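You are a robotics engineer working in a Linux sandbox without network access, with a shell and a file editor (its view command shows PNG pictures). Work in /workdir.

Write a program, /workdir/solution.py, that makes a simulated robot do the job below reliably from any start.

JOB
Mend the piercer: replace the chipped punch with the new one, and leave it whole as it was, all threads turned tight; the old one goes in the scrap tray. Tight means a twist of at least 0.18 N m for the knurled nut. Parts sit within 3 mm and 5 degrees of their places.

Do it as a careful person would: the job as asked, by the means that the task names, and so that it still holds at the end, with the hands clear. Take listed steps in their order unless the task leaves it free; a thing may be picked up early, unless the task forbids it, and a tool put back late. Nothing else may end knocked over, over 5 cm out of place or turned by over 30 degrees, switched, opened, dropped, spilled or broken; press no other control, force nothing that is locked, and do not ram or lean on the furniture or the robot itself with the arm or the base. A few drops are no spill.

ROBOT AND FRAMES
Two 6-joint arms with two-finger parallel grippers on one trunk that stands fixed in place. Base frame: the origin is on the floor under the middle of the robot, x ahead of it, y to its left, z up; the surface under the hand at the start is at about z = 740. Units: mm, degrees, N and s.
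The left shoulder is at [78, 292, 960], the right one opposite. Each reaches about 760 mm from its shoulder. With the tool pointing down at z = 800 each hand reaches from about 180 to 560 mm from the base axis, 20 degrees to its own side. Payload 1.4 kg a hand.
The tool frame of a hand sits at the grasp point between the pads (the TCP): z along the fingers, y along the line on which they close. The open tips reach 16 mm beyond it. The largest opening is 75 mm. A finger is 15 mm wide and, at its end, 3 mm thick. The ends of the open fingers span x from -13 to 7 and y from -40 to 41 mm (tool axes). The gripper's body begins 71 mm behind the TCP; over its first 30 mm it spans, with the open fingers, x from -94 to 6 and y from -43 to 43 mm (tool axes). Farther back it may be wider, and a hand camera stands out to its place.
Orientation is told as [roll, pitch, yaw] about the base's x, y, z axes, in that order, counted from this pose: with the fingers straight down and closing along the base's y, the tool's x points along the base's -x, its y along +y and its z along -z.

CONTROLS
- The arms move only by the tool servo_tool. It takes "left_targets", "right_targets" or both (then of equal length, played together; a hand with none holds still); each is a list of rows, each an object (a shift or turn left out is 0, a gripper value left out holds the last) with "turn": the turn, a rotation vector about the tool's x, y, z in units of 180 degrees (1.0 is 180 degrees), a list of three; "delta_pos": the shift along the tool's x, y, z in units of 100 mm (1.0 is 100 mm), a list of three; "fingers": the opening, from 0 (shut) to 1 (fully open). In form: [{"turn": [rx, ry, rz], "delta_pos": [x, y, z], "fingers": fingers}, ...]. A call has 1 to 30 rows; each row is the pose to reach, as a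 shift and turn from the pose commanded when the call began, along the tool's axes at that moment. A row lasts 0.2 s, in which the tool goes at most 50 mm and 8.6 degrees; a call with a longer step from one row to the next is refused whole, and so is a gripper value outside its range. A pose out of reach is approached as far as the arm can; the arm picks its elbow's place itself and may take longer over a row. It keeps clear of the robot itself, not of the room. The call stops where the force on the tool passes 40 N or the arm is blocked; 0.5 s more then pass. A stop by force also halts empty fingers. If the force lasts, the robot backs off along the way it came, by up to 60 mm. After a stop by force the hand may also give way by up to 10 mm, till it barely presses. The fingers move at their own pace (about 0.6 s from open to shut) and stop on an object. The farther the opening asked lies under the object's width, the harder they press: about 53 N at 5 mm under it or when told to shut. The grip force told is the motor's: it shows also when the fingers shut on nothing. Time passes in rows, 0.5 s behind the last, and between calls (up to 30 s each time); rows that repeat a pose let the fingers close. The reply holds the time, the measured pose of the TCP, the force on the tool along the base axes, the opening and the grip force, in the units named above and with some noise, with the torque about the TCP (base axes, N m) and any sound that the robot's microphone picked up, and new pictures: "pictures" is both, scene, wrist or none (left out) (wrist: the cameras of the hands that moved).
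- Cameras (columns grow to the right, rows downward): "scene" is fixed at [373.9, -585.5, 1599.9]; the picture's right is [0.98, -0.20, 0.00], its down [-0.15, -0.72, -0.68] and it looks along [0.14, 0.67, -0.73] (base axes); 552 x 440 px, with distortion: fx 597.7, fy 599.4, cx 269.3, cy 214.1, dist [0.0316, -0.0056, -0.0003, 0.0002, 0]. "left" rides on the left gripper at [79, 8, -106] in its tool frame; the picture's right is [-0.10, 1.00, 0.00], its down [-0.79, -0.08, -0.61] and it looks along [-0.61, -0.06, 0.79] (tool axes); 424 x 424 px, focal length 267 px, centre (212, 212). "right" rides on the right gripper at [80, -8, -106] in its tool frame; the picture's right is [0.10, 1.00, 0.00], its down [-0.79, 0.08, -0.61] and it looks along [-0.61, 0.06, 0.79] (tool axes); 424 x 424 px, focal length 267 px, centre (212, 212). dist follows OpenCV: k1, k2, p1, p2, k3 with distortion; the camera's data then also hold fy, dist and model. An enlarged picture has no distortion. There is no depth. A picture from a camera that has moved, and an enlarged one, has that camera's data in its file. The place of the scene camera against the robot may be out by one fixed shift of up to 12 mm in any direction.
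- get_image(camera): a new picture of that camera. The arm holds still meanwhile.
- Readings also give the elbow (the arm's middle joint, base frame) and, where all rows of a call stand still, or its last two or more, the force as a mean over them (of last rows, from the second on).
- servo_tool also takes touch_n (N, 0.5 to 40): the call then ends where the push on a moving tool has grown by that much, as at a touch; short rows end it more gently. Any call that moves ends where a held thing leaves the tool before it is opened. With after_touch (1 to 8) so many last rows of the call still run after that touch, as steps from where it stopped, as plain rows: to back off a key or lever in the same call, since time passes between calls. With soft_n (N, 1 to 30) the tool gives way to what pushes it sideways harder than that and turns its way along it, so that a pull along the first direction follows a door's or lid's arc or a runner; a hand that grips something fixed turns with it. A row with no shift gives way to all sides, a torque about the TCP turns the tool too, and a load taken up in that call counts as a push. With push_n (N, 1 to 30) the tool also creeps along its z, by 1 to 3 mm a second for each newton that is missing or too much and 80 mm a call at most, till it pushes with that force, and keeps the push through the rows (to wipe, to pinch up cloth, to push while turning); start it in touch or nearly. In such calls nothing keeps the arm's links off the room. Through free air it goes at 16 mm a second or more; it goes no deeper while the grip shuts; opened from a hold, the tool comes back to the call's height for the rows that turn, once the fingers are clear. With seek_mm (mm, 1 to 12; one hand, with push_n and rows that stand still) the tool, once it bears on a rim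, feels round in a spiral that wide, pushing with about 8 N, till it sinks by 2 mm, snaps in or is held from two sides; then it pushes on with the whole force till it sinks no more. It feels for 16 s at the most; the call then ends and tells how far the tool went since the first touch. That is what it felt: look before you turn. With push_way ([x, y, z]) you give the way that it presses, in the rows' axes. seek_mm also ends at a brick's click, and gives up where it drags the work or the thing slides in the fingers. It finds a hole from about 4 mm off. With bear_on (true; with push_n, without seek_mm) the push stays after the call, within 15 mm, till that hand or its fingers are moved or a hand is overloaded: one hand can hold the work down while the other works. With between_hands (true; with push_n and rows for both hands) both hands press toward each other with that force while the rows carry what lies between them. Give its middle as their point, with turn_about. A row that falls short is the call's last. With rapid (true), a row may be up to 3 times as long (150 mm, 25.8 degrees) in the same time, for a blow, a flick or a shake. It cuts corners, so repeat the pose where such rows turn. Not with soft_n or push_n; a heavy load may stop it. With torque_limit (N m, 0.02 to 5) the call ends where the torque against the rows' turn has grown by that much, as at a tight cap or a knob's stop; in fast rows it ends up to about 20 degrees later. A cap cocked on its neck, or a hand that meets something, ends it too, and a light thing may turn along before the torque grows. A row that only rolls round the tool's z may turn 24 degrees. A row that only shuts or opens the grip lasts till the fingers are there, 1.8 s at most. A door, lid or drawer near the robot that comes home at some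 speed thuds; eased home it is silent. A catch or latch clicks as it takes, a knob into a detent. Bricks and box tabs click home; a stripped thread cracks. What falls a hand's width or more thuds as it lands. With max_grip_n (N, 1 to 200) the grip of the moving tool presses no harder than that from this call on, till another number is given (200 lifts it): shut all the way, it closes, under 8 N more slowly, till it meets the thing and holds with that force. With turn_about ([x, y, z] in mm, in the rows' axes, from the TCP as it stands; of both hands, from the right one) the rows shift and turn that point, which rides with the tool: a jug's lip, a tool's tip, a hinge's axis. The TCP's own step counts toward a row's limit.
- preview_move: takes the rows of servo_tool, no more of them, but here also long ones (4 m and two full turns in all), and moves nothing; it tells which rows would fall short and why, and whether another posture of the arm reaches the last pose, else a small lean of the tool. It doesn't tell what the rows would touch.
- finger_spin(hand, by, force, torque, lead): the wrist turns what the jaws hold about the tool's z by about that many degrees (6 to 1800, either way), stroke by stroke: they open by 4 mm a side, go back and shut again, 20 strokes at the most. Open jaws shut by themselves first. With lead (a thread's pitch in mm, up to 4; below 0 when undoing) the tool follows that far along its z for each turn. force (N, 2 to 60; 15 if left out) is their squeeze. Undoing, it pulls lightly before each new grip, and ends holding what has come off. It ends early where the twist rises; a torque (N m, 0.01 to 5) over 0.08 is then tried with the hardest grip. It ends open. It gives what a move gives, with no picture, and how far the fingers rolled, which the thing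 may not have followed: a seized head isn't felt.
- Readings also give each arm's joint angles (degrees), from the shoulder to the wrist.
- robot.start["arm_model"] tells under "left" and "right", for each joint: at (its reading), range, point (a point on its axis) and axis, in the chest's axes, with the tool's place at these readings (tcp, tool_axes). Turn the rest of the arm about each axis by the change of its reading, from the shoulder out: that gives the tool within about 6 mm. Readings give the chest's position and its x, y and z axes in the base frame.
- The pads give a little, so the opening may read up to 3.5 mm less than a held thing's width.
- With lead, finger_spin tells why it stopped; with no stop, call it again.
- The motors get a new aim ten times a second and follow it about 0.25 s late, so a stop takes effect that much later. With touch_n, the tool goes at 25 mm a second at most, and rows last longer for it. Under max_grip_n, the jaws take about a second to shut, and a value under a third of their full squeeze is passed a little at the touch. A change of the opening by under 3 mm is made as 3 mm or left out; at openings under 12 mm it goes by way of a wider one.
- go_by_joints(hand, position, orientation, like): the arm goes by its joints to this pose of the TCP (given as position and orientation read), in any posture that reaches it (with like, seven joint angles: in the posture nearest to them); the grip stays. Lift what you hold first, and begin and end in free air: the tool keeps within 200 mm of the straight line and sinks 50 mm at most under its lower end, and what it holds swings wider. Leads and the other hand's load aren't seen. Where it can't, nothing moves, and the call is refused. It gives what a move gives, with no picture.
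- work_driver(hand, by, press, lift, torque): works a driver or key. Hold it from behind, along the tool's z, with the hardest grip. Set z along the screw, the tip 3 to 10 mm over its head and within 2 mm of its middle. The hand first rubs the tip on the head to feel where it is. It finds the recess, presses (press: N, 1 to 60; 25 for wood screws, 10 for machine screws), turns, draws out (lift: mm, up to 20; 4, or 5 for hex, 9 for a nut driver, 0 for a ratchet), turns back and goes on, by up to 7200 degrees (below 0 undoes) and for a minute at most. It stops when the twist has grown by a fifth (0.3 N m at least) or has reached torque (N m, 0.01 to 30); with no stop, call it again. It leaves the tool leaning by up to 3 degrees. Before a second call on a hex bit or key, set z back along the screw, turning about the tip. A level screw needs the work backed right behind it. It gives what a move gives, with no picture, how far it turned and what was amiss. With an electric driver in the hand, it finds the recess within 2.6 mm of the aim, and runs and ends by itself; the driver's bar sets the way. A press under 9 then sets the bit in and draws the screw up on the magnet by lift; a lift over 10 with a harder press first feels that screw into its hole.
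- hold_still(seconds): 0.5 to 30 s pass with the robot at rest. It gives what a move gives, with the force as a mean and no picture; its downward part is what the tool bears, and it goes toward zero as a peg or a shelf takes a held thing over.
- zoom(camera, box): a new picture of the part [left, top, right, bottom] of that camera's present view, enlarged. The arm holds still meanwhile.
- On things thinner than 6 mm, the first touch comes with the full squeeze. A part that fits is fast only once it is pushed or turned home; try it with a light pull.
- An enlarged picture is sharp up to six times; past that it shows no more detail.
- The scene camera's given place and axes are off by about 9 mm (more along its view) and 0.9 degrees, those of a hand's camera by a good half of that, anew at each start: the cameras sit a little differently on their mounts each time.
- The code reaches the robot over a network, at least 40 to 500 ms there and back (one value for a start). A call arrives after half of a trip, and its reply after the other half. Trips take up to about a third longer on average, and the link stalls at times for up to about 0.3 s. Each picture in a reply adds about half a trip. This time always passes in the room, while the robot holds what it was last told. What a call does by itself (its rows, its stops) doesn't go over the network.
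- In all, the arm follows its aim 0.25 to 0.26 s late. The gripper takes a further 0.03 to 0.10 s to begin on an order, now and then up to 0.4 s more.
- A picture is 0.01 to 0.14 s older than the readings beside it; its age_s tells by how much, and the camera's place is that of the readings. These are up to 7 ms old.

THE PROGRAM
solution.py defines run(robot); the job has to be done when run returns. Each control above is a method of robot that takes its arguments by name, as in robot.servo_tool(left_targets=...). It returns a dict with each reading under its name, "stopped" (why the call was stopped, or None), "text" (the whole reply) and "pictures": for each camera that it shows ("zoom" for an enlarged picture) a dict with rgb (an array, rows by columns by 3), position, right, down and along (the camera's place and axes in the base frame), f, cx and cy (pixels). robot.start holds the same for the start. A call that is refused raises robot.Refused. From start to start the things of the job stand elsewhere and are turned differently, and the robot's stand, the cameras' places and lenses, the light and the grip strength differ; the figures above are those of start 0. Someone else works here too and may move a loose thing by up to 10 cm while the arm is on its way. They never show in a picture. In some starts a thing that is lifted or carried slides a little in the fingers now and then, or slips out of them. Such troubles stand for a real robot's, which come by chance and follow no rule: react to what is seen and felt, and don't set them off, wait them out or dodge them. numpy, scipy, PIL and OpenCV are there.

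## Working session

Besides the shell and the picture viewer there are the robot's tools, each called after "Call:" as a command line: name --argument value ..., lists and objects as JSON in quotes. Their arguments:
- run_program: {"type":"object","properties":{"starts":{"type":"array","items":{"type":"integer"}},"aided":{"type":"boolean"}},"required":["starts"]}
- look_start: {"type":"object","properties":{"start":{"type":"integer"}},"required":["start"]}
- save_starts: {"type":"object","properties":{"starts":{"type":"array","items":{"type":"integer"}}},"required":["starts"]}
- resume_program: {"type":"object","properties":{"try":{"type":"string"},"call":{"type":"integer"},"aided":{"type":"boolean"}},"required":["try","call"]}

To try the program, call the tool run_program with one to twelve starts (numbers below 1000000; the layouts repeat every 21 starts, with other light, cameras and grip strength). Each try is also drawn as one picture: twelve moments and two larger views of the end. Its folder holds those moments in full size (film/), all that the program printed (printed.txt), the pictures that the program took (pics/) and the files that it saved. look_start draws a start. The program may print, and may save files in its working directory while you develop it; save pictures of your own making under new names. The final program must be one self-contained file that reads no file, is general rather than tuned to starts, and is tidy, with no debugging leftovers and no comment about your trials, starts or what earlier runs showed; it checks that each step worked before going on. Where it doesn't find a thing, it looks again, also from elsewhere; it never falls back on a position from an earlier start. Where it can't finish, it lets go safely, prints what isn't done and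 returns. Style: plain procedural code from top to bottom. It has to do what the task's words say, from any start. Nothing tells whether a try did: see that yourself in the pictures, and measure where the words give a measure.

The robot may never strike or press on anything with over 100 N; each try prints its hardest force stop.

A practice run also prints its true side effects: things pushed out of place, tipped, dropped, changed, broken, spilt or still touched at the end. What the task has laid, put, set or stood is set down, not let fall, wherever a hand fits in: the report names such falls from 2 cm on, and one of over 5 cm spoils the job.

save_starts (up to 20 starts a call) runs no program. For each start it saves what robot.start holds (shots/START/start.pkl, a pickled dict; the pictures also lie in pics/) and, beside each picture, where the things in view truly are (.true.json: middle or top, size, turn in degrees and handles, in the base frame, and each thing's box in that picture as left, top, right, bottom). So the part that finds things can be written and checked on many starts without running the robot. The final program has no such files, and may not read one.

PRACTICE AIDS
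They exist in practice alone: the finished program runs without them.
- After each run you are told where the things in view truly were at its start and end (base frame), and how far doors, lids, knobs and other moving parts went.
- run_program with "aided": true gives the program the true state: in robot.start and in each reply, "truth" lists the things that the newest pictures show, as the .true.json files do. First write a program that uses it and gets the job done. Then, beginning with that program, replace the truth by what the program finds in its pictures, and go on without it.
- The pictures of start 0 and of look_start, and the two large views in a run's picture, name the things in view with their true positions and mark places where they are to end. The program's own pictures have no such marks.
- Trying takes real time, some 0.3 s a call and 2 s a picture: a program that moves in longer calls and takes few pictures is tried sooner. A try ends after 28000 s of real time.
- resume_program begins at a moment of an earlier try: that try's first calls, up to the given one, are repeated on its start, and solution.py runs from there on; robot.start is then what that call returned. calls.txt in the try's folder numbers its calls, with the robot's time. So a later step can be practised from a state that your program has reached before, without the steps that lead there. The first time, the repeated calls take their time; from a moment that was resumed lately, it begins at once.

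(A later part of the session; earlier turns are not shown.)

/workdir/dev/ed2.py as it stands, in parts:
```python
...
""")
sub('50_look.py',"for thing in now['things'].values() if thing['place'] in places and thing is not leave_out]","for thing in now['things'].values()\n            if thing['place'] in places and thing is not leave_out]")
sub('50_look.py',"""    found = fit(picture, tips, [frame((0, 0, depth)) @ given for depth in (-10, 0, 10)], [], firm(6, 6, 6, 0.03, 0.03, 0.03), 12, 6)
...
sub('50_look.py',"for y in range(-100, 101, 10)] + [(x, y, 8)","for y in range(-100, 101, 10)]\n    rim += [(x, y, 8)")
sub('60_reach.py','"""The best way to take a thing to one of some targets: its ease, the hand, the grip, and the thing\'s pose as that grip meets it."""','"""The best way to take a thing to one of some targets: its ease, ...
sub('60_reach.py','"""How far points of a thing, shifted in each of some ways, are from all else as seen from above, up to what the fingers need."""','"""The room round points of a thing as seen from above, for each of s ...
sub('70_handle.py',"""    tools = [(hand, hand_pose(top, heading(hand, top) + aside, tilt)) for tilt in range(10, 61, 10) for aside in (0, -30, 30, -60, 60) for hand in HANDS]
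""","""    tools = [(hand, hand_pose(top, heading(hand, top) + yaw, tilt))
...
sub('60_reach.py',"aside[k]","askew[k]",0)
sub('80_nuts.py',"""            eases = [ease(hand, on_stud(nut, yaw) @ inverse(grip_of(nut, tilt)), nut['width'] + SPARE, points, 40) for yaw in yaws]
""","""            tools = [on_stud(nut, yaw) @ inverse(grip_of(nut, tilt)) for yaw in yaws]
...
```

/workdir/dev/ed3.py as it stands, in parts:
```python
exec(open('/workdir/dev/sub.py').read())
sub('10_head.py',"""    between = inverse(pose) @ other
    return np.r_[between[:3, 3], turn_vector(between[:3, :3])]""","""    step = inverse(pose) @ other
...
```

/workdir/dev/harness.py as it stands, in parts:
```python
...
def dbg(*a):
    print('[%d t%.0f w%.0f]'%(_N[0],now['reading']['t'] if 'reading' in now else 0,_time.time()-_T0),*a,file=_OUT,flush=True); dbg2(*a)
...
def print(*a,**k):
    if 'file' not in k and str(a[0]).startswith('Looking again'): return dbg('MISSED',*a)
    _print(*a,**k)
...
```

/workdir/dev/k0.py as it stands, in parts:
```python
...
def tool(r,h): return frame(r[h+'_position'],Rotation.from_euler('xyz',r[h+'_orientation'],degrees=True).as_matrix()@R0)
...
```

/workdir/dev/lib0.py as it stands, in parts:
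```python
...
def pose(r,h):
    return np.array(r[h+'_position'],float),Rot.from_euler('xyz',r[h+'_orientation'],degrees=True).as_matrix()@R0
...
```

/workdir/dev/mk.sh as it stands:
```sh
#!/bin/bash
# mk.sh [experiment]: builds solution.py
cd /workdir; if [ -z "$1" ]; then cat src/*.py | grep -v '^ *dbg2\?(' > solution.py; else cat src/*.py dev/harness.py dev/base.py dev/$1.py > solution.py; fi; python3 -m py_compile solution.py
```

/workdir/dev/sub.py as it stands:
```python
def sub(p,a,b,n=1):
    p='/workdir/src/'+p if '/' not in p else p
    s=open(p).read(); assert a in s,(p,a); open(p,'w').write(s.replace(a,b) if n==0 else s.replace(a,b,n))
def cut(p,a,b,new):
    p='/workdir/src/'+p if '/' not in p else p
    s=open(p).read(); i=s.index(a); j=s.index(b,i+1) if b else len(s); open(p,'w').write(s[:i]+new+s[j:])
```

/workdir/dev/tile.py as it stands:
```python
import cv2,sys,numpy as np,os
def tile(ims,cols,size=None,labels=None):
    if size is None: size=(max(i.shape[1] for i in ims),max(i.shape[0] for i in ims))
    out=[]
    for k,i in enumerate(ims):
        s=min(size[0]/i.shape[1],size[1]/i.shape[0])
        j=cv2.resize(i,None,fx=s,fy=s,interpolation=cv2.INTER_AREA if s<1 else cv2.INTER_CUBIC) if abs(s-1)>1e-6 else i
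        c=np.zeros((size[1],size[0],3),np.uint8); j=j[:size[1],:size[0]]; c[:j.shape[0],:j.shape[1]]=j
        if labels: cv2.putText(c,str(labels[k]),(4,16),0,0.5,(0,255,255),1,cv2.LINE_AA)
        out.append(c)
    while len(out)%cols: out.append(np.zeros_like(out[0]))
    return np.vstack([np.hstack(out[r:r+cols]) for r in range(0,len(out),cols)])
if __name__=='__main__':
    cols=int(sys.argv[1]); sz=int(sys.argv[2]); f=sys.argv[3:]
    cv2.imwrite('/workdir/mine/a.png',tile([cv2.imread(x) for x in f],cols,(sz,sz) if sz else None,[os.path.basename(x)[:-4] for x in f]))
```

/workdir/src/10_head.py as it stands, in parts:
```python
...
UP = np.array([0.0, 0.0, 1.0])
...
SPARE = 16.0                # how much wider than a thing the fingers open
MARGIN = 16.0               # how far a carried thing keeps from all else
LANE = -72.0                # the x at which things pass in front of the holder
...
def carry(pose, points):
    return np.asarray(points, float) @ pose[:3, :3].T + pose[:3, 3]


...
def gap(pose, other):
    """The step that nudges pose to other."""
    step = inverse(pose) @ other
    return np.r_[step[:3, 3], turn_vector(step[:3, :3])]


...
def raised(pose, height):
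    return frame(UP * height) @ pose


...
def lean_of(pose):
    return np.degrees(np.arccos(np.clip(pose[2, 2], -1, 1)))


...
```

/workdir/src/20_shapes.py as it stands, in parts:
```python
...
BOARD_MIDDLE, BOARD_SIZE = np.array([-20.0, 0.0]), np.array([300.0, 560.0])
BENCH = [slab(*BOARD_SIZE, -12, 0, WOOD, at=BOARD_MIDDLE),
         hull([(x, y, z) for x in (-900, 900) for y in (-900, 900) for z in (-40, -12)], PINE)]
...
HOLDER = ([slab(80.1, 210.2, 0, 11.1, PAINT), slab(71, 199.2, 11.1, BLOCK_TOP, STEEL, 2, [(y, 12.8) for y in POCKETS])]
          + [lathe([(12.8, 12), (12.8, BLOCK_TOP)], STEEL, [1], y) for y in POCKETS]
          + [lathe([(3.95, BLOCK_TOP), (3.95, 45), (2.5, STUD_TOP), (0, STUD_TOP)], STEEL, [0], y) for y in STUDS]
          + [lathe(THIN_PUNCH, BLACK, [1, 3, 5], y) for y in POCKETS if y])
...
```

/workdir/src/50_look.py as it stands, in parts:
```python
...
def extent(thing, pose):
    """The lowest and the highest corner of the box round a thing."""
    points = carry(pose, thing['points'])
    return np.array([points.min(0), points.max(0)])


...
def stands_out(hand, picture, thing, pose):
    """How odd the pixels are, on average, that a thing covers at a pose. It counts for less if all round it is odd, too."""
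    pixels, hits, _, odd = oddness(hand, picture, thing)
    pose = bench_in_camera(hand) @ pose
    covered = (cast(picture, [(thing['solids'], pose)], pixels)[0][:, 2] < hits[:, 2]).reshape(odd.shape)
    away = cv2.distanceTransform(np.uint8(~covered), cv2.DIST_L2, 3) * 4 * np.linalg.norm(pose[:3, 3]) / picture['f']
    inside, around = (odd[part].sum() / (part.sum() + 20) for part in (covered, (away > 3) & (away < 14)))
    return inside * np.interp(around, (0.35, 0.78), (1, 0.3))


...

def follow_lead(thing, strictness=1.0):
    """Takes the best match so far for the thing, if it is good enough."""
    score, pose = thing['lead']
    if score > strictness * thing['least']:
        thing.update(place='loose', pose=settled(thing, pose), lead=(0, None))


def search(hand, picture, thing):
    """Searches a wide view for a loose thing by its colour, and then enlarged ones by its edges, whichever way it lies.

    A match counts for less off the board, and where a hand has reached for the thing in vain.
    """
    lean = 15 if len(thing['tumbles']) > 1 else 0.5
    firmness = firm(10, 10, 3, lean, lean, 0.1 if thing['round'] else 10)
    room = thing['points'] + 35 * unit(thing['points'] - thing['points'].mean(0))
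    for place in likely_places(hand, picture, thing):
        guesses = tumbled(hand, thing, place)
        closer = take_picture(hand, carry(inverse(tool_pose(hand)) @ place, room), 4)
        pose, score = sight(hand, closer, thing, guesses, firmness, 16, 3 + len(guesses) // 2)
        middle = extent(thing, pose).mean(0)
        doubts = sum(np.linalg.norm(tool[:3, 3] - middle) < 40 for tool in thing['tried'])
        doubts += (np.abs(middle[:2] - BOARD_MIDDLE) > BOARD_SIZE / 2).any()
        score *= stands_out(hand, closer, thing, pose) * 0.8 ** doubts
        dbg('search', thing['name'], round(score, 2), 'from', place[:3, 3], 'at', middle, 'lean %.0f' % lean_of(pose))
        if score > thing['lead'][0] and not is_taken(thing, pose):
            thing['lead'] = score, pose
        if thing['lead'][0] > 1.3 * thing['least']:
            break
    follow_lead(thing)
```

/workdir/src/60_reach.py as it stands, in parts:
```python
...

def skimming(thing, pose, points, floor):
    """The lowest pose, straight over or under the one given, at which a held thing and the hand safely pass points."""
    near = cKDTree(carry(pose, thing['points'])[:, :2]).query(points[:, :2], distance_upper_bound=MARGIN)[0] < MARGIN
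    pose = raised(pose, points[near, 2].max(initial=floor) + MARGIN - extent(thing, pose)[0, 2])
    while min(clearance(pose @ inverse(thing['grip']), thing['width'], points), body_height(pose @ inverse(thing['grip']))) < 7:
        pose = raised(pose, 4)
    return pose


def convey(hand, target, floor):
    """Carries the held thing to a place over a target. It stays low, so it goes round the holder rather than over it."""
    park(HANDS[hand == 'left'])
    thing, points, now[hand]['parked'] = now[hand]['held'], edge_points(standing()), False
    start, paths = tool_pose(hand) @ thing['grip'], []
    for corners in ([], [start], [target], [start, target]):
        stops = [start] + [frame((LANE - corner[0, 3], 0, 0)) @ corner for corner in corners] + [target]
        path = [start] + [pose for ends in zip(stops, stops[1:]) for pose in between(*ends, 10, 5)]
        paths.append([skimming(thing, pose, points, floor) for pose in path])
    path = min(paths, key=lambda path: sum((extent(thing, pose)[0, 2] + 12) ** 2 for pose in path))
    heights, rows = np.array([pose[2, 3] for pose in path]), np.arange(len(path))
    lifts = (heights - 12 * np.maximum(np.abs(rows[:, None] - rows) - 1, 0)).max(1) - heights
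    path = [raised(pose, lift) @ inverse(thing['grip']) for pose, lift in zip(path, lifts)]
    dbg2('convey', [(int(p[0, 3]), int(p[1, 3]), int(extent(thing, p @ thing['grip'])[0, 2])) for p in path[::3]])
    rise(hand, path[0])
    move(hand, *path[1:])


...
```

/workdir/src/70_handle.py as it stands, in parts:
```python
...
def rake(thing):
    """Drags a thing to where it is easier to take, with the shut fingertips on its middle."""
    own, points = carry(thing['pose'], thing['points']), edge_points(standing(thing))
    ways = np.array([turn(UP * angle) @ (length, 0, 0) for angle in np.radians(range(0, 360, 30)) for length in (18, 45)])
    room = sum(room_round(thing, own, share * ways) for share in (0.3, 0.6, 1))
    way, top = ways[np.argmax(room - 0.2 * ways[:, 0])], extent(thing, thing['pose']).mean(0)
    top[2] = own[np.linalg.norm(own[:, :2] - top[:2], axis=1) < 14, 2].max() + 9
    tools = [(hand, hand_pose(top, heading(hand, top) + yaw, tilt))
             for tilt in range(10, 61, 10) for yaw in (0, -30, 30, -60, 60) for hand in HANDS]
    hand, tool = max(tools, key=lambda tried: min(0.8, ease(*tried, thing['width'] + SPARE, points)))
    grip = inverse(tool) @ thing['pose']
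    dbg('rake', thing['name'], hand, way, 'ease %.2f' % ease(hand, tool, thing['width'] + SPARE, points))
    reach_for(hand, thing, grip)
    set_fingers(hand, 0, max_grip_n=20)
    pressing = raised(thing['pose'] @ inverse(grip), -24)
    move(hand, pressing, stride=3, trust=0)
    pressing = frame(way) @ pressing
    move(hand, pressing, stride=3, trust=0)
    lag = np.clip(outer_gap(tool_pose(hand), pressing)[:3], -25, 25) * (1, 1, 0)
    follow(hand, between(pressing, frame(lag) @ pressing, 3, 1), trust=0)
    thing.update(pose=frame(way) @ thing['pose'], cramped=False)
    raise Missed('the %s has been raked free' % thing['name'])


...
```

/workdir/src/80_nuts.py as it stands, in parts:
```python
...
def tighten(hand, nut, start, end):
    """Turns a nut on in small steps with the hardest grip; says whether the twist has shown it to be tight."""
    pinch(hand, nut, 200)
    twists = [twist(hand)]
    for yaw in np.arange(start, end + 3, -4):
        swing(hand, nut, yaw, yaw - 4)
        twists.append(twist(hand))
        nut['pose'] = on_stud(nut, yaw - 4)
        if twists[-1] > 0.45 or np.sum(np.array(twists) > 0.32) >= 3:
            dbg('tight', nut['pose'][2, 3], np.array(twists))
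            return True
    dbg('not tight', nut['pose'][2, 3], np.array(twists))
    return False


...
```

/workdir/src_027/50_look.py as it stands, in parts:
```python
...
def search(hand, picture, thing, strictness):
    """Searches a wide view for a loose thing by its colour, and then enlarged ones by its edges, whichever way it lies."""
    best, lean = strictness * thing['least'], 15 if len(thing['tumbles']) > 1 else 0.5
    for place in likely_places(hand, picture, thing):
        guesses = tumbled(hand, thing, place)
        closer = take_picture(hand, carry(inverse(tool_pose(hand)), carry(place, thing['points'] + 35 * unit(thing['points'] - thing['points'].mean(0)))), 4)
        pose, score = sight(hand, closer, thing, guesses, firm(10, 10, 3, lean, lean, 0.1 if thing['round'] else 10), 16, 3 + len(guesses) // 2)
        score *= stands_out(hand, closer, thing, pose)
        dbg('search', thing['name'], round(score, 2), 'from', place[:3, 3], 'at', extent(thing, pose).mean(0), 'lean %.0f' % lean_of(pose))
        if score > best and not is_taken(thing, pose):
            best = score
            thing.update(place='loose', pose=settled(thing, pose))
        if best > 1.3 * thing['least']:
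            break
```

```bash
cd /workdir; for r in runs/02[2-9]_*; do n=$(grep -c "left the tool" $r/log.txt); [ "$n" != 0 ] && { echo "== ${r#runs/}"; grep -B2 -A1 "STOPPED.*left the tool" $r/log.txt | grep -v "TEXT\|^--" | cut -c1-130; }; done | head -120
```

```text
== 022_start0
[324 t830 w989] put plate board [-105.29   -2.      0.18]
[324 t830 w996] plan chipped punch in_the_tray 0.69 left tilt 20 yaw -60
[335 t852 w1015] STOPPED servo_tool stopped in row 10 (left hand): the held thing left the tool; the commanded pose is now the mea
== 022_start12
[191 t446 w594] strokes left 10 -102 78 [74, 74]
[303 t738 w941] off after 12 37.26124151093062
[306 t742 w948] STOPPED servo_tool stopped in row 13 (left hand): the held thing left the tool; the commanded pose is now the meas
== 022_start13
[441 t988 w1205] STOPPED servo_tool stopped in row 7 (left hand): the held thing left the tool; the commanded pose is now the meas
== 022_start16
[317 t785 w984] put left nut board [-105.71  161.23    0.01]
[317 t785 w984] plan plate on_the_strip 0.5 left tilt 25 yaw -90
[334 t815 w1013] STOPPED servo_tool stopped in row 12 (left hand): the held thing left the tool; the commanded pose is now the mea
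[434 t1019 w1203] put new punch holder [ 0.49  0.46 11.59]
[434 t1019 w1204] plan plate on_the_holder 0.5 left tilt 25 yaw -90
[446 t1043 w1224] STOPPED servo_tool stopped in row 7 (left hand): the held thing left the tool; the commanded pose is now the mea
== 022_start19
[368 t813 w1072] search new punch 0.5892881493205084 [   3.69 -186.66    0.5 ]
[368 t813 w1083] plan new punch on_the_holder 0.29 left tilt 35 yaw -30
[383 t849 w1109] STOPPED servo_tool stopped in row 7 (left hand): the held thing left the tool; the commanded pose is now the meas
[696 t1559 w1870] heights [36.47 36.22 35.8  35.32 34.55 34.09 33.39 32.79 32.02 30.35 30.2  29.77 29.15 29.08]
[696 t1559 w1872] plan right nut on_the_holder 0.65 left tilt 30 yaw -45
[724 t1617 w1915] STOPPED servo_tool stopped in row 7 (left hand): the held thing left the tool; the commanded pose is now the mea
== 023_start0
[205 t447 w363]    truth [([-88.0, -32.0, 28.0], 163.0, 0)]
[205 t447 w364] plan new punch aside [0.92] right lean 0 tilt 20 yaw 45
[226 t495 w401] STOPPED servo_tool stopped in row 5 (right hand): the held thing left the tool; the commanded pose is now the meas
[226 t498 w401] MISSED the new punch has slipped
== 024_start19
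[623 t1166 w1471] on seat? plate 0.9 [ 0.33 -0.07 19.21]
[623 t1166 w1472] plan plate aside [0.53] left lean 0 tilt 30 yaw -90
[634 t1186 w1494] STOPPED servo_tool stopped in row 8 (left hand): the held thing left the tool; the commanded pose is now the mea
[634 t1189 w1494] MISSED the plate has slipped
== 024_start7
[47 t69 w92] strokes right 10 -61 119 [59, 59]
[140 t316 w378] off after 12 36.542876870625506
[148 t328 w396] STOPPED servo_tool stopped in row 7 (right hand): the held thing left the tool; the commanded pose is now the meas
[148 t331 w396] MISSED the right nut has slipped
== 026_start43
[423 t968 w1241] strokes left 10 -115 65 [67, 67]
[426 t978 w1251] strokes left 10 -115 65 [67, 67]
[521 t1224 w1566] STOPPED servo_tool stopped in row 17 (left hand): the held thing left the tool; the commanded pose is now the me
[543 t1275 w1617] tight 29.574315244385488 [0.04 0.18 0.24 0.19 0.14 0.24 0.45]
== 026_start54
[563 t1018 w1566] stroke new punch 4 lag [ 3.36 -4.12 14.8 ] off [ 3.55 -4.91 18.75] F [-0.2, -5.3, 13.0]
[568 t1024 w1578] stroke new punch 4 lag [ 4.53  0.01 14.23] off [ 4.38 -1.05 18.21] F [-0.7, -5.6, 12.4]
[569 t1024 w1585] STOPPED servo_tool stopped in row 15 (right hand): the held thing left the tool; the commanded pose is now the m
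[569 t1029 w1585] MISSED the new punch has slipped
== 026_start56
[645 t1617 w1991] strokes right 10 -67 113 [68, 68]
[648 t1626 w2001] strokes right 10 -67 113 [68, 68]
[743 t1897 w2303] STOPPED servo_tool stopped in row 24 (right hand): the held thing left the tool; the commanded pose is now the m
[750 t1918 w2333] STOPPED servo_tool stopped in row 14 (right hand): the held thing left the tool; the commanded pose is now the m
[769 t1970 w2387] tight 30.701274958974807 [0.01 0.24 0.41 0.49]
== 026_start58
[424 t851 w1170] put plate holder [ 0.54 -0.36 20.38] lean 0
[424 t851 w1172] plan left nut on_the_holder [0.95] left lean 0 tilt 15 yaw -15
[436 t872 w1193] STOPPED servo_tool stopped in row 8 (left hand): the held thing left the tool; the commanded pose is now the meas
[436 t874 w1193] MISSED the left nut has slipped
== 027_start62
[273 t662 w883] put left nut loose [-113.97  160.39   -2.93] lean 0
[273 t662 w884] plan plate aside [0.6] left lean 0 tilt 35 yaw -90
[286 t689 w910] STOPPED servo_tool stopped in row 3 (left hand): the held thing left the tool; the commanded pose is now the measu
[286 t691 w910] MISSED the plate has slipped
[604 t1366 w1699] strokes right 10 -63 117 [52, 52]
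[607 t1376 w1711] strokes right 10 -63 117 [51, 51]
[705 t1633 w2053] STOPPED servo_tool stopped in row 17 (right hand): the held thing left the tool; the commanded pose is now the m
[735 t1707 w2156] tight 30.159004728876184 [0.01 0.17 0.18 0.37 0.47]
== 027_start64
[412 t891 w1136] put plate holder [ 0.26 -0.31 19.18] lean 0
[412 t891 w1138] plan left nut on_the_holder [0.92] left lean 0 tilt 15 yaw -15
[433 t931 w1176] STOPPED servo_tool stopped in row 6 (left hand): the held thing left the tool; the commanded pose is now the meas
[433 t932 w1176] MISSED the left nut has slipped
== 027_start72
[487 t961 w1258] strokes left 10 -108 72 [76, 76]
[490 t971 w1270] strokes left 10 -108 72 [76, 76]
[588 t1207 w1564] STOPPED servo_tool stopped in row 18 (left hand): the held thing left the tool; the commanded pose is now the me
[609 t1253 w1605] tight 29.35290406133214 [-0.07  0.21  0.31  0.37  0.43  0.47]
== 027_start74
[575 t1195 w1557] heights [37.51 37.2  36.49 35.83 35.34 34.75 34.08 33.46 32.91 32.33 31.79 31.25 30.6  30.27 30.   29.95 29.89]
[575 t1195 w1558] plan right nut on_the_holder [0.89] right lean 0 tilt 25 yaw 30
[589 t1221 w1580] STOPPED servo_tool stopped in row 6 (right hand): the held thing left the tool; the commanded pose is now the me
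[589 t1222 w1580] MISSED the right nut has slipped
== 028_start103
[675 t1437 w2124] plan new punch laid_ready [-6.25 -0.94 -0.94] left lean 96 tilt 20 yaw 19
[675 t1437 w2126] rake new punch left [45.  0.  0.] ease -0.41
[687 t1473 w2160] STOPPED servo_tool stopped in row 17 (left hand): the held thing left the tool; the commanded pose is now the me
[688 t1479 w2162] MISSED the new punch has been raked free
== 028_start87
[469 t1083 w1362] plan chipped punch in_the_tray [0.31] left lean 94 tilt 30 yaw -4
[469 t1083 w1365] rake chipped punch left [-9.   15.59  0.  ] ease 0.94
[482 t1109 w1390] STOPPED servo_tool stopped in row 1 (left hand): the held thing left the tool; the commanded pose is now the mea
[485 t1123 w1406] MISSED the chipped punch has been raked free
== 028_start92
[445 t936 w1296] plan chipped punch in_the_tray [-0.26 -0.39 -0.26 -0.26] left lean 89 tilt 10 yaw 0
[445 t936 w1297] rake chipped punch left [ 0. 45.  0.] ease 1.00
[461 t982 w1341] STOPPED servo_tool stopped in row 6 (left hand): the held thing left the tool; the commanded pose is now the meas
[461 t985 w1341] MISSED the chipped punch has been raked free
== 028_start95
[354 t832 w1109] put plate loose [-123.92   -1.42   -0.84] lean 0
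[354 t832 w1113] plan chipped punch in_the_tray [0.84] left lean 0 tilt 20 yaw -60
[365 t852 w1132] STOPPED servo_tool stopped in row 6 (left hand): the held thing left the tool; the commanded pose is now the meas
[365 t854 w1132] MISSED the chipped punch has slipped
== 029_start104
[742 t1654 w2170] heights [37.6  37.17 36.65 36.08 35.67 35.07 34.45 33.8  33.19 32.69 31.99 31.35 30.23 29.76]
[742 t1654 w2176] plan right nut on_the_holder [0.9] right lean 0 tilt 20 yaw 30
[765 t1702 w2224] STOPPED servo_tool stopped in row 19 (right hand): the held thing left the tool; the commanded pose is now the m
[765 t1707 w2224] MISSED Looking again: the right nut has slipped.
== 029_start106
[711 t1565 w1972] strokes right 10 -62 118 [56, 56]
[714 t1574 w1985] strokes right 10 -62 118 [56, 56]
[815 t1833 w2323] STOPPED servo_tool stopped in row 18 (right hand): the held thing left the tool; the commanded pose is now the m
[822 t1852 w2347] STOPPED servo_tool stopped in row 13 (right hand): the held thing left the tool; the commanded pose is now the m
[850 t1921 w2422] tight 31.60209687810719 [-0.    0.22  0.22  0.24  0.44  0.6 ]
== 029_start121
[858 t1861 w2731] plan chipped punch in_the_tray [-2.02 -3.05 -2.02 -2.02 -2.02] left lean 92 tilt 45 yaw -82
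[858 t1861 w2733] rake chipped punch left [-45.   0.   0.] ease 0.90
[883 t1932 w2778] STOPPED servo_tool stopped in row 1 (left hand): the held thing left the tool; the commanded pose is now the mea
[886 t1947 w2793] MISSED Looking again: the chipped punch has been raked free.
```

```bash
cd /workdir; grep -n "" runs/029_start104/log.txt | sed -n '/\[742 /,/\[81[0-9] /p' | cut -c1-170 | head -40; grep -h "convey" runs/029_start112/all.txt | cut -c1-220
```

```text
115:[742 t1654 w2170] heights [37.6  37.17 36.65 36.08 35.67 35.07 34.45 33.8  33.19 32.69 31.99 31.35 30.23 29.76]
116:[742 t1654 w2176] plan right nut on_the_holder [0.9] right lean 0 tilt 20 yaw 30
117:[765 t1702 w2224] STOPPED servo_tool stopped in row 19 (right hand): the held thing left the tool; the commanded pose is now the measured one
118:[765 t1707 w2224] MISSED Looking again: the right nut has slipped.
119:[770 t1714 w2233] on seat? right nut 0.08 [  0.03 -84.    38.78]
120:[772 t1717 w2242] search right nut 0.02 from [  11.65 -110.78   23.77] at [ -0.83 -91.51   8.48] lean 38
121:[774 t1721 w2251] search right nut 0.09 from [ -47.62 -105.71   22.73] at [-32.34 -99.39  22.97] lean 100
122:[776 t1725 w2262] search right nut 0.16 from [-35.48 -34.09  12.67] at [-32.25 -30.49  11.36] lean 109
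123:[778 t1729 w2271] search right nut 0.33 from [ 124.13 -106.8    12.67] at [136.97 -98.06   9.35] lean 93
124:[780 t1732 w2279] search right nut 0.06 from [  4.67 -86.43  21.29] at [  -4.03 -101.6    30.12] lean 99
125:[780 t1732 w2279]    truth [([0.0, 84.0, 38.0], -31.0, 0), ([144.0, -96.0, 1.0], 3.0, 90)]
126:[783 t1738 w2285] on seat? right nut 0.04 [  0.05 -83.97  40.26]
127:[785 t1741 w2291] search right nut 0.16 from [  13.44 -110.65   23.77] at [  1.01 -97.46  13.21] lean 99
128:[787 t1745 w2297] search right nut 0.38 from [119.49 -99.03  12.67] at [137.13 -97.22   6.27] lean 93
129:[789 t1748 w2305] search right nut 0.17 from [-46.09 -98.21  23.77] at [-35.26 -93.51  24.74] lean 103
130:[791 t1752 w2310] search right nut 0.09 from [-46.2  -40.97  23.77] at [-35.03 -40.16  22.21] lean 103
131:[793 t1756 w2320] search right nut 0.08 from [  4.95 -85.79  29.64] at [  10.61 -100.38   34.52] lean 100
132:[793 t1756 w2320]    truth [([0.0, 84.0, 38.0], -31.0, 0), ([144.0, -96.0, 1.0], 3.0, 90)]
133:[796 t1763 w2326] on seat? right nut 0.08 [  0.02 -84.    31.97]
134:[798 t1766 w2332] search right nut 0.14 from [-47.55 -98.25  13.5 ] at [-26.02 -93.12   8.48] lean 169
135:[800 t1770 w2340] search right nut 0.0 from [-47.62 -43.97  14.24] at [-25.61 -53.49   8.68] lean 25
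136:[802 t1773 w2349] search right nut 0.09 from [-47.55   1.84  13.02] at [-37.15   3.51   7.88] lean 121
137:[804 t1777 w2355] search right nut 0.47 from [-48.13  47.08  12.67] at [-33.15  43.93   0.95] lean 122
138:[806 t1781 w2361] search right nut 0.1 from [  4.52 -88.2   30.59] at [  3.69 -98.78  20.33] lean 104
139:[806 t1781 w2361]    truth [([0.0, 84.0, 38.0], -31.0, 0), ([144.0, -96.0, 1.0], 3.0, 90)]
140:[806 t1781 w2398] plan right nut laid_ready [-99.   -0.8  -0.8  -0.8] left lean 122 tilt 45 yaw -0
141:[806 t1781 w2399] rake right nut left [-45.   0.   0.] ease 0.38
142:[810 t1807 w2415] MISSED Looking again: the right nut is not where it was.
[139] convey [(-1, -82, 59), (-30, -82, 59), (-60, -82, 35), (-75, -91, 16), (-83, -104, 16), (-91, -117, 16), (-99, -131, 16), (-106, -144, 16), (-114, -156, 16)]
[253] convey [(0, 84, 59), (-21, 97, 59), (-42, 111, 46), (-63, 124, 27), (-83, 138, 16), (-104, 151, 16)]
[278] convey [(1, 6, 83), (-27, 7, 83), (-57, 7, 71), (-86, 7, 35), (-115, 7, 16)]
[303] convey [(-123, 2, 16)]
[328] convey [(-3, 5, 65), (-30, 5, 41), (-57, 5, 40), (-70, 14, 40), (-58, 40, 40), (-45, 66, 40), (-32, 92, 59), (-19, 119, 59), (-6, 145, 40), (6, 171, 40), (19, 197, 40)]
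[351] convey [(-60, 1, 40), (-49, 28, 40), (-37, 54, 40), (-26, 81, 59), (-15, 108, 59), (-4, 134, 40), (6, 161, 40), (17, 188, 40)]
[384] convey [(112, -177, 16), (84, -177, 26), (55, -177, 26), (27, -177, 26), (-1, -177, 26), (-30, -177, 16), (-58, -177, 16), (-77, -168, 16), (-77, -139, 16), (-76, -110, 16), (-76, -82, 16), (-76, -53, 16), (-75, -2
[409] convey [(-74, -70, 16), (-75, -41, 16), (-75, -11, 16), (-67, 7, 36), (-40, 7, 36), (-13, 7, 65)]
[441] convey [(-121, 10, 15), (-93, 9, 23), (-65, 9, 59), (-37, 9, 83), (-9, 8, 83)]
[460] convey [(-124, 13, 16), (-95, 13, 23), (-66, 12, 59), (-38, 11, 83), (-9, 10, 83)]
[498] convey [(-129, 165, 15), (-104, 149, 16), (-79, 134, 16), (-55, 118, 45), (-30, 102, 59), (-5, 87, 59)]
[644] convey [(-121, -164, 15), (-98, -148, 16), (-74, -132, 16), (-50, -117, 45), (-26, -101, 59), (-3, -85, 59)]
[664] convey [(-91, -148, 16), (-69, -133, 27), (-47, -117, 45), (-25, -102, 59), (-4, -86, 59)]
```

```bash
cd /workdir; (timeout 560 python3 dev/a40.py 029 81 104 110 86 106 108 > mine/f1.txt 2>&1 &  timeout 560 python3 dev/a40.py 029 84 87 121 112 114 124 > mine/f2.txt 2>&1; wait); tail -qn1 mine/f1.txt mine/f2.txt; cat > dev/a42.py <<'EOF'
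exec(open('/workdir/dev/lib.py').read())
R=[r for f in glob.glob('/workdir/mine/feat_*.pkl') for r in pickle.load(open(f,'rb'))]
def sunk(r,m=0): return any((s['planes']@(*(r['mid']-(0,0,m)),1)).max()<0 for s in HOLDER[:2]+BENCH)
def off(r): return (np.abs(r['mid'][:2]-BOARD_MIDDLE)>BOARD_SIZE/2).any()
base=lambda r:r['score']*r['odd']*np.interp(r['ring'],(0.35,0.78),(1,0.3))*0.8**off(r)
F={'now':base,'sunk0':lambda r:base(r)*0.6**sunk(r),'sunk3':lambda r:base(r)*0.6**sunk(r,3),'+lean':lambda r:base(r)*0.6**sunk(r,3)*0.8**(20<abs(r['lean']-93)<70)}
for name in ('new punch','chipped','nut','plate'):
    print('==',name)
    for k,f in F.items():
        T=sorted(f(r) for r in R if name in r['name'] and r['d']<14 and not r['taken'])
        X=sorted((-f(r) for r in R if name in r['name'] and r['d']>35 and not r['taken']))
        print('%5s'%k,len(T),np.percentile(T,[0,10,20,30,50]),'| false',len(X),-np.array(X[:12]))
    for r in sorted([r for r in R if name in r['name'] and r['d']>35 and not r['taken']],key=lambda r:-f(r))[:8]: print('    ',r['run'],r['st'],r['call'],'%.2f'%f(r),'sc %.2f odd %.2f ring %.2f lean %.0f d%.0f'%(r['score'],r['odd'],r['ring'],r['lean'],r['d']),r['mid'].round())
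EOF
python3 dev/a42.py
```

```text
108 778
124 673
== new punch
  now 137 [0.13 0.22 0.3  0.33 0.35] | false 214 [0.37 0.37 0.28 0.25 0.25 0.24 0.24 0.23 0.23 0.22 0.22 0.22]
sunk0 137 [0.13 0.22 0.3  0.33 0.35] | false 214 [0.37 0.37 0.28 0.25 0.24 0.24 0.23 0.22 0.22 0.22 0.21 0.21]
sunk3 137 [0.13 0.22 0.28 0.32 0.35] | false 214 [0.37 0.37 0.28 0.25 0.24 0.24 0.23 0.22 0.22 0.22 0.21 0.21]
+lean 137 [0.13 0.18 0.28 0.32 0.35] | false 214 [0.37 0.37 0.22 0.22 0.21 0.2  0.2  0.19 0.19 0.19 0.19 0.18]
     029 81 1309 0.37 sc 0.49 odd 0.75 ring 0.29 lean 99 d53 [ 29. -11.  43.]
     029 81 1113 0.37 sc 0.49 odd 0.75 ring 0.30 lean 100 d52 [ 30. -11.  42.]
     029 81 1119 0.22 sc 0.55 odd 0.69 ring 0.51 lean 58 d63 [ 27. -22.  43.]
     029 81 1261 0.22 sc 0.37 odd 0.59 ring 0.26 lean 90 d50 [ 36. -14.  38.]
     029 81 1284 0.21 sc 0.38 odd 0.57 ring 0.13 lean 82 d53 [26. 58. 49.]
     029 81 1077 0.20 sc 0.38 odd 0.53 ring 0.15 lean 100 d45 [31. 51. 40.]
     029 81 1204 0.20 sc 0.36 odd 0.68 ring 0.30 lean 117 d42 [27. 36. 52.]
     029 81 1117 0.19 sc 0.33 odd 0.59 ring 0.26 lean 90 d75 [ 25. -37.  46.]
== chipped
  now 135 [0.13 0.22 0.27 0.3  0.39] | false 433 [0.45 0.43 0.42 0.42 0.4  0.37 0.37 0.35 0.34 0.34 0.33 0.32]
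sunk0 135 [0.08 0.22 0.27 0.3  0.39] | false 433 [0.45 0.43 0.4  0.37 0.35 0.34 0.34 0.33 0.32 0.32 0.3  0.3 ]
sunk3 135 [0.08 0.22 0.26 0.29 0.39] | false 433 [0.45 0.37 0.35 0.34 0.33 0.32 0.32 0.3  0.3  0.3  0.29 0.29]
+lean 135 [0.08 0.17 0.21 0.26 0.38] | false 433 [0.37 0.36 0.32 0.29 0.28 0.27 0.27 0.26 0.26 0.26 0.26 0.26]
     029 84 1355 0.37 sc 0.55 odd 0.68 ring 0.31 lean 90 d39 [-8. 15. 34.]
     029 84 878 0.36 sc 0.71 odd 0.76 ring 0.45 lean 51 d92 [  -0. -112.   31.]
     029 121 1496 0.32 sc 0.64 odd 0.66 ring 0.39 lean 82 d189 [171. 196.   7.]
     029 87 756 0.29 sc 0.55 odd 0.53 ring 0.12 lean 106 d215 [  12. -114.   28.]
     029 121 912 0.28 sc 0.55 odd 0.78 ring 0.45 lean 54 d242 [107. 243.   5.]
     029 84 1901 0.27 sc 0.45 odd 0.75 ring 0.28 lean 46 d93 [  27. -112.   14.]
     029 121 1007 0.27 sc 0.44 odd 0.62 ring 0.36 lean 93 d271 [ 33. 246.  15.]
     029 121 1050 0.26 sc 0.45 odd 0.66 ring 0.42 lean 102 d280 [ 51. 265.  13.]
== nut
  now 157 [0.12 0.29 0.34 0.37 0.49] | false 324 [0.6  0.59 0.58 0.58 0.56 0.56 0.52 0.52 0.51 0.51 0.5  0.5 ]
sunk0 157 [0.07 0.29 0.34 0.37 0.49] | false 324 [0.43 0.4  0.38 0.36 0.36 0.36 0.35 0.35 0.35 0.35 0.34 0.34]
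sunk3 157 [0.07 0.29 0.34 0.37 0.49] | false 324 [0.43 0.4  0.38 0.36 0.36 0.36 0.35 0.35 0.35 0.35 0.34 0.34]
+lean 157 [0.06 0.23 0.34 0.37 0.49] | false 324 [0.34 0.32 0.3  0.3  0.29 0.29 0.28 0.28 0.28 0.28 0.28 0.27]
     029 104 1519 0.34 sc 0.65 odd 0.66 ring 0.25 lean 124 d42 [-42.  93.  10.]
     029 104 2042 0.32 sc 0.65 odd 0.61 ring 0.23 lean 124 d43 [-43.  88.  14.]
     029 104 1164 0.30 sc 0.52 odd 0.75 ring 0.36 lean 133 d119 [  24. -111.   15.]
     029 104 1375 0.30 sc 0.37 odd 0.80 ring 0.25 lean 97 d35 [122. -73.  21.]
     029 104 873 0.29 sc 0.90 odd 0.67 ring 0.29 lean 122 d40 [-33.  60.   1.]
     029 104 1302 0.29 sc 0.52 odd 0.68 ring 0.34 lean 62 d129 [  15. -107.   21.]
     029 104 1596 0.28 sc 0.87 odd 0.68 ring 0.34 lean 122 d49 [-34.  49.   2.]
     029 104 2309 0.28 sc 0.57 odd 0.67 ring 0.40 lean 41 d44 [  99. -106.   37.]
== plate
  now 157 [0.11 0.34 0.46 0.47 0.56] | false 130 [0.46 0.46 0.45 0.44 0.42 0.38 0.34 0.32 0.29 0.29 0.29 0.29]
sunk0 157 [0.11 0.34 0.46 0.47 0.56] | false 130 [0.46 0.46 0.45 0.44 0.42 0.38 0.34 0.32 0.29 0.29 0.29 0.29]
sunk3 157 [0.11 0.34 0.45 0.47 0.51] | false 130 [0.46 0.46 0.45 0.44 0.42 0.38 0.34 0.32 0.29 0.29 0.29 0.29]
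+lean 157 [0.09 0.33 0.37 0.38 0.51] | false 130 [0.44 0.42 0.38 0.37 0.36 0.36 0.29 0.29 0.28 0.28 0.28 0.26]
     029 110 724 0.44 sc 0.68 odd 0.87 ring 0.51 lean 15 d37 [-62.  36.  13.]
     029 110 722 0.42 sc 0.60 odd 0.82 ring 0.44 lean 18 d36 [-61. -37.  10.]
     029 110 799 0.38 sc 0.57 odd 0.81 ring 0.47 lean 2 d35 [-64. -36.   6.]
     029 110 972 0.37 sc 0.84 odd 0.77 ring 0.53 lean 66 d54 [-90.  50.  30.]
     029 110 976 0.36 sc 0.84 odd 0.78 ring 0.54 lean 66 d54 [-90.  50.  28.]
     029 110 935 0.36 sc 0.84 odd 0.76 ring 0.54 lean 66 d58 [-90.  54.  30.]
     029 110 851 0.29 sc 0.55 odd 0.69 ring 0.49 lean 3 d40 [-65.  39.  10.]
     029 110 775 0.29 sc 0.46 odd 0.67 ring 0.38 lean 1 d37 [-63.  36.   5.]
```

```bash
cd /workdir; cat > dev/ed4.py <<'EOF'
exec(open('/workdir/dev/sub.py').read())
sub('50_look.py',"""    away = cv2.distanceTransform(np.uint8(~covered), cv2.DIST_L2, 3) * 4 * np.linalg.norm(pose[:3, 3]) / picture['f']
    inside, around = (odd[part].sum() / (part.sum() + 20) for part in (covered, (away > 3) & (away < 14)))
""","""    away, scale = cv2.distanceTransform(np.uint8(~covered), cv2.DIST_L2, 3), picture['f'] / 4 / np.linalg.norm(pose[:3, 3])
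    inside, around = (odd[part].sum() / (part.sum() + 20) for part in (covered, (away > 3 * scale) & (away < 14 * scale)))
""")
sub('50_look.py','def follow_lead','''def plausibility(thing, pose):
    """A match counts for less off the board, propped up, sunk into something, and where a hand has reached in vain."""
    middle = extent(thing, pose).mean(0)
    off_board = (np.abs(middle[:2] - BOARD_MIDDLE) > BOARD_SIZE / 2).any()
    propped = 20 < abs(lean_of(pose) - 93) < 70
    sunk = any((solid['planes'] @ np.r_[middle - 2 * UP, 1]).max() < 0 for solid in BENCH + HOLDER[:2])
    tries = [np.linalg.norm(tool[:3, 3] - middle) < 40 for tool in thing['tried']]
    return 0.8 ** sum([off_board, propped, 2 * sunk, *tries])


def follow_lead''')
sub('50_look.py','''whichever way it lies.

    A match counts for less off the board, and where a hand has reached for the thing in vain.
    """''','''whichever way it lies."""''')
cut('50_look.py',"        middle = extent(thing, pose).mean(0)\n        doubts","        if score > thing['lead']","""        score *= stands_out(hand, closer, thing, pose) * plausibility(thing, pose)
        dbg('search', thing['name'], round(score, 2), 'from', place[:3, 3], 'at', extent(thing, pose).mean(0), 'lean %.0f' % lean_of(pose))
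""")
sub('10_head.py',"MARGIN = 16.0               # how far a carried thing keeps from all else","BESIDE, ABOVE = 13.5, 16.0  # how far a carried thing keeps from all else")
sub('60_reach.py',"distance_upper_bound=MARGIN)[0] < MARGIN","distance_upper_bound=BESIDE)[0] < BESIDE")
sub('60_reach.py',"+ MARGIN -","+ ABOVE -")
sub('70_handle.py',"room - 0.2 * ways[:, 0]","room - 0.6 * ways[:, 0]")
EOF
python3 dev/ed4.py; grep -n MARGIN src/*; cat dev/p3.py
```

```text
exec(open('/workdir/dev/p1.py').read().split("if __name__")[0])
park=rise=lambda *a:0
def move(hand,*path): print('      worst posture %.0f'%min(posture(hand,p)[0] for p in path),len(path))
def dbg2(*a): print('      ',str(a[1]).replace(', ',',').replace('),(',' '))
def cv(thing,dest):
    global tool_pose
    value,hand,grip,start=plan_move(thing,dest(thing)); thing.update(grip=grip,place='hand'); now[hand]['held']=thing
    tg=easiest(hand,thing,dest(thing),grip,edge_points(standing(thing)))[1]; tool_pose=lambda h:start@inverse(grip)
    t=time.time(); print('  ',thing['name'],hand,'%.2f'%value); convey(hand,tg,24 if dest is in_the_tray else 0); now[hand]['held']=None
    thing.update(pose=settled(thing,tg),place='holder' if dest is on_the_holder else 'loose')
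    if time.time()-t>2: print('      slow %.1f'%(time.time()-t))
for s in map(int,sys.argv[1:]):
    print(s,setup(s)); T=now['things']
    for n in ('right nut','left nut'): cv(T[n],aside)
    cv(T['plate'],aside); cv(T['chipped punch'],in_the_tray); cv(T['new punch'],on_the_holder); cv(T['plate'],on_the_holder); cv(T['left nut'],on_the_holder)
```

```bash
cd /workdir; python3 dev/p3.py 0 2 19 | cut -c1-260
```

```text
0 [501.  70. 752.]
   right nut right 0.86
       [(-6,-88,59 -26,-108,59 -46,-129,46 -65,-150,16 -87,-164,16 -113,-164,16)]
      worst posture 45 16
   left nut left 0.96
       [(-3,85,59 -23,105,59 -43,126,46 -62,147,16 -84,161,16 -110,161,16)]
      worst posture 43 16
   plate left 0.68
       [(0,5,83 -28,5,83 -57,5,59 -86,5,23 -115,5,16)]
      worst posture 26 13
   chipped punch left 0.81
       [(-2,4,40 -29,4,40 -56,4,40 -70,13,40 -57,39,40 -45,66,40 -32,92,59 -19,118,47 -6,144,40 6,170,40 20,196,40)]
      worst posture 42 31
   new punch right 0.43
       [(96,-246,16 66,-246,28 36,-246,28 6,-246,28 -23,-246,16 -53,-246,16 -82,-246,16 -83,-217,16 -83,-187,16 -83,-158,16 -83,-128,16 -83,-98,16 -83,-69,16 -83,-39,16 -83,-9,16 -65,0,36 -38,0,36 -11,0,36)]
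      worst posture 30 51
   plate left 0.68
       [(-125,5,16 -96,5,23 -67,5,60 -38,5,84 -9,5,84)]
      worst posture 24 13
   left nut left 0.96
       [(-119,161,16 -96,145,16 -73,130,16 -49,115,46 -26,100,59 -3,85,59)]
      worst posture 41 15
2 [501. -80. 752.]
   right nut right 0.96
       [(-3,-85,59 -23,-105,59 -43,-126,46 -62,-147,16 -84,-161,16 -110,-161,16)]
      worst posture 43 16
   left nut left 0.86
       [(-6,88,59 -26,108,59 -46,129,46 -65,150,16 -87,164,16 -113,164,16)]
      worst posture 46 16
   plate right 0.69
       [(0,-4,83 -28,-4,83 -57,-4,59 -86,-4,24 -115,-4,15)]
      worst posture 22 13
   chipped punch right 0.46
       [(-11,0,40 -38,0,40 -65,0,40 -78,8,40 -65,34,40 -51,59,40 -38,85,59 -24,111,47 -10,136,40 3,162,40 17,188,40)]
      worst posture 37 31
   new punch right 0.82
       [(83,-228,28 55,-228,28 26,-228,28 -1,-228,28 -30,-228,16 -58,-228,16 -77,-218,16 -77,-189,16 -77,-160,16 -76,-131,16 -76,-102,16 -76,-73,16 -75,-43,16 -74,-14,16 -56,-4,36 -29,-4,36 -2,-4,36)]
      worst posture 39 48
   plate right 0.69
       [(-125,-4,15 -96,-4,24 -67,-4,60 -38,-4,84 -9,-4,84)]
      worst posture 20 13
   left nut left 0.86
       [(-121,164,16 -98,148,16 -75,133,16 -52,118,46 -29,103,59 -6,88,59)]
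      worst posture 49 15
19 [551. 120. 752.]
   right nut left 0.79
       [(-8,-81,59 -28,-101,59 -47,-120,46 -65,-140,15 -87,-153,16 -112,-153,16)]
      worst posture 52 16
   left nut left 0.90
       [(-5,85,59 -25,105,59 -44,126,46 -64,146,16 -86,160,16 -111,160,16)]
      worst posture 46 16
   plate left 0.51
       [(0,9,83 -28,9,83 -57,9,59 -86,9,23 -115,9,15)]
      worst posture 24 13
   chipped punch left 0.72
       [(-3,5,39 -30,5,39 -57,5,39 -71,14,39 -58,40,39 -46,66,39 -33,92,59 -20,118,47 -7,144,39 5,170,39 18,196,39)]
      worst posture 42 31
   new punch left 0.48
       [(-7,-181,28 -35,-181,16 -63,-181,16 -81,-171,16 -82,-143,16 -82,-114,16 -82,-85,16 -83,-57,16 -83,-28,16 -83,0,27 -56,0,36 -29,0,36)]
      worst posture 50 35
   plate left 0.51
       [(-125,9,15 -96,9,23 -67,9,59 -38,9,84 -9,9,84)]
      worst posture 21 13
   left nut left 0.89
       [(-120,160,16 -97,145,16 -74,130,16 -51,115,46 -28,100,59 -5,85,59)]
      worst posture 44 15
```

```bash
cd /workdir; cat > dev/ed5.py <<'EOF'
exec(open('/workdir/dev/sub.py').read())
sub('10_head.py',"BESIDE, ABOVE = 13.5, 16.0  # how far a carried thing keeps from all else","MARGIN = 16.0               # how far a carried thing keeps from all else")
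cut('60_reach.py',"def skimming","    while min(clearance",'''def skimming(thing, pose, points, floor, start):
    """The lowest pose, straight over or under the one given, at which a held thing and the hand safely pass points.

    Near its start the thing's place is well known, so it may pass them a little closer there.
    """
    beside = min(MARGIN, MARGIN - 3 + 0.02 * np.linalg.norm(gap(start, pose)[:3]))
    near = cKDTree(carry(pose, thing['points'])[:, :2]).query(points[:, :2], distance_upper_bound=beside)[0] < beside
    pose = raised(pose, points[near, 2].max(initial=floor) + MARGIN - extent(thing, pose)[0, 2])
''')
sub('60_reach.py',"skimming(thing, pose, points, floor) for","skimming(thing, pose, points, floor, start) for")
EOF
python3 dev/ed5.py; python3 dev/p3.py 0 | cut -c1-260; dev/mk.sh; awk 'length>130' solution.py; rm -rf src_030; cp -r src src_030; head -c 1500 solution.py; grep -c dbg solution.py
```

```text
0 [501.  70. 752.]
   right nut right 0.86
       [(-6,-88,59 -29,-103,59 -52,-118,46 -75,-133,16 -98,-148,16 -121,-164,16)]
      worst posture 45 15
   left nut left 0.96
       [(-3,85,59 -27,100,59 -50,115,46 -73,130,16 -96,145,16 -119,161,16)]
      worst posture 43 15
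   plate left 0.68
       [(0,5,83 -28,5,83 -57,5,59 -86,5,23 -115,5,16)]
      worst posture 26 13
   chipped punch left 0.81
       [(-2,4,40 -29,4,40 -56,4,40 -70,13,40 -57,39,40 -45,66,40 -32,92,59 -19,118,59 -6,144,40 6,170,40 20,196,40)]
      worst posture 42 31
   new punch right 0.43
       [(96,-246,16 66,-246,28 36,-246,28 6,-246,28 -23,-246,16 -53,-246,16 -82,-246,16 -83,-217,16 -83,-187,16 -83,-158,16 -83,-128,16 -83,-98,16 -83,-69,16 -83,-39,16 -83,-9,24 -65,0,36 -38,0,41 -11,0,65)]
      worst posture 30 51
   plate left 0.68
       [(-125,5,16 -96,5,23 -67,5,60 -38,5,84 -9,5,84)]
      worst posture 24 13
   left nut left 0.96
       [(-119,161,16 -96,145,16 -73,130,16 -49,115,46 -26,100,59 -3,85,59)]
      worst posture 41 15
"""Mends the piercer: nuts off, plate off, punch changed, plate on, nuts on and tight.

Lengths are in mm. Poses are 4 x 4 matrices. Unless a name says otherwise they are in the bench frame: its origin
lies on the board under the middle of the punch holder, y runs along the holder and z points up.
"""
import itertools

import cv2
import numpy as np
from scipy.spatial import ConvexHull, cKDTree
from scipy.spatial.transform import Rotation

HANDS = ('left', 'right')
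FINGERS_DOWN = np.diag([-1.0, 1.0, -1.0])
UP = np.array([0.0, 0.0, 1.0])

WOOD, PAINT, STEEL, BRASS = (122, 88, 62), (195, 142, 22), (142, 139, 128), (160, 120, 38)
BLACK, RUST, RED, PINE = (42, 41, 40), (135, 66, 40), (170, 50, 38), (200, 150, 95)
SHADE = np.array([0.68, 0.62, 0.56])

FAINT_EDGE = 0.025          # the relative change of colour at which an edge counts half
ODD = 0.15                  # the same for a pixel that differs from the surface expected there
SEEN, FOUND = 0.33, 0.46    # the share of its edges that shows a thing where it is expected, and where it might be
FAR = 5000.0                # the depth of what lies behind everything known
REACH = 660.0               # how far ahead of the robot a hand can take a thing
SPARE = 16.0                # how much wider than a thing the fingers open
MARGIN = 16.0               # how far a carried thing keeps from all else
LANE = -72.0                # the x at which things pass in front of the holder

now = {}


class Missed(Exception):
    """A thing is n0
```

```bash
cd /workdir; cat > dev/ed6.py <<'EOF'
exec(open('/workdir/dev/sub.py').read())
sub('80_nuts.py',"""            dbg('tight', nut['pose'][2, 3], np.array(twists))
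""","""            dbg('tight', nut['pose'][2, 3], np.array(twists))
            print('The %s is tight, at a twist of %.2f N m.' % (nut['name'], max(twists)))
""")
EOF
python3 dev/ed6.py; dev/mk.sh; rm -rf src_030; cp -r src src_030; cp solution.py dev/solution_030.py; sed -n '/^def tighten/,/^def screw_on/p' solution.py
```

```text
def tighten(hand, nut, start, end):
    """Turns a nut on in small steps with the hardest grip; says whether the twist has shown it to be tight."""
    pinch(hand, nut, 200)
    twists = [twist(hand)]
    for yaw in np.arange(start, end + 3, -4):
        swing(hand, nut, yaw, yaw - 4)
        twists.append(twist(hand))
        nut['pose'] = on_stud(nut, yaw - 4)
        if twists[-1] > 0.45 or np.sum(np.array(twists) > 0.32) >= 3:
            print('The %s is tight, at a twist of %.2f N m.' % (nut['name'], max(twists)))
            return True
    return False


def screw_on(nut):
```

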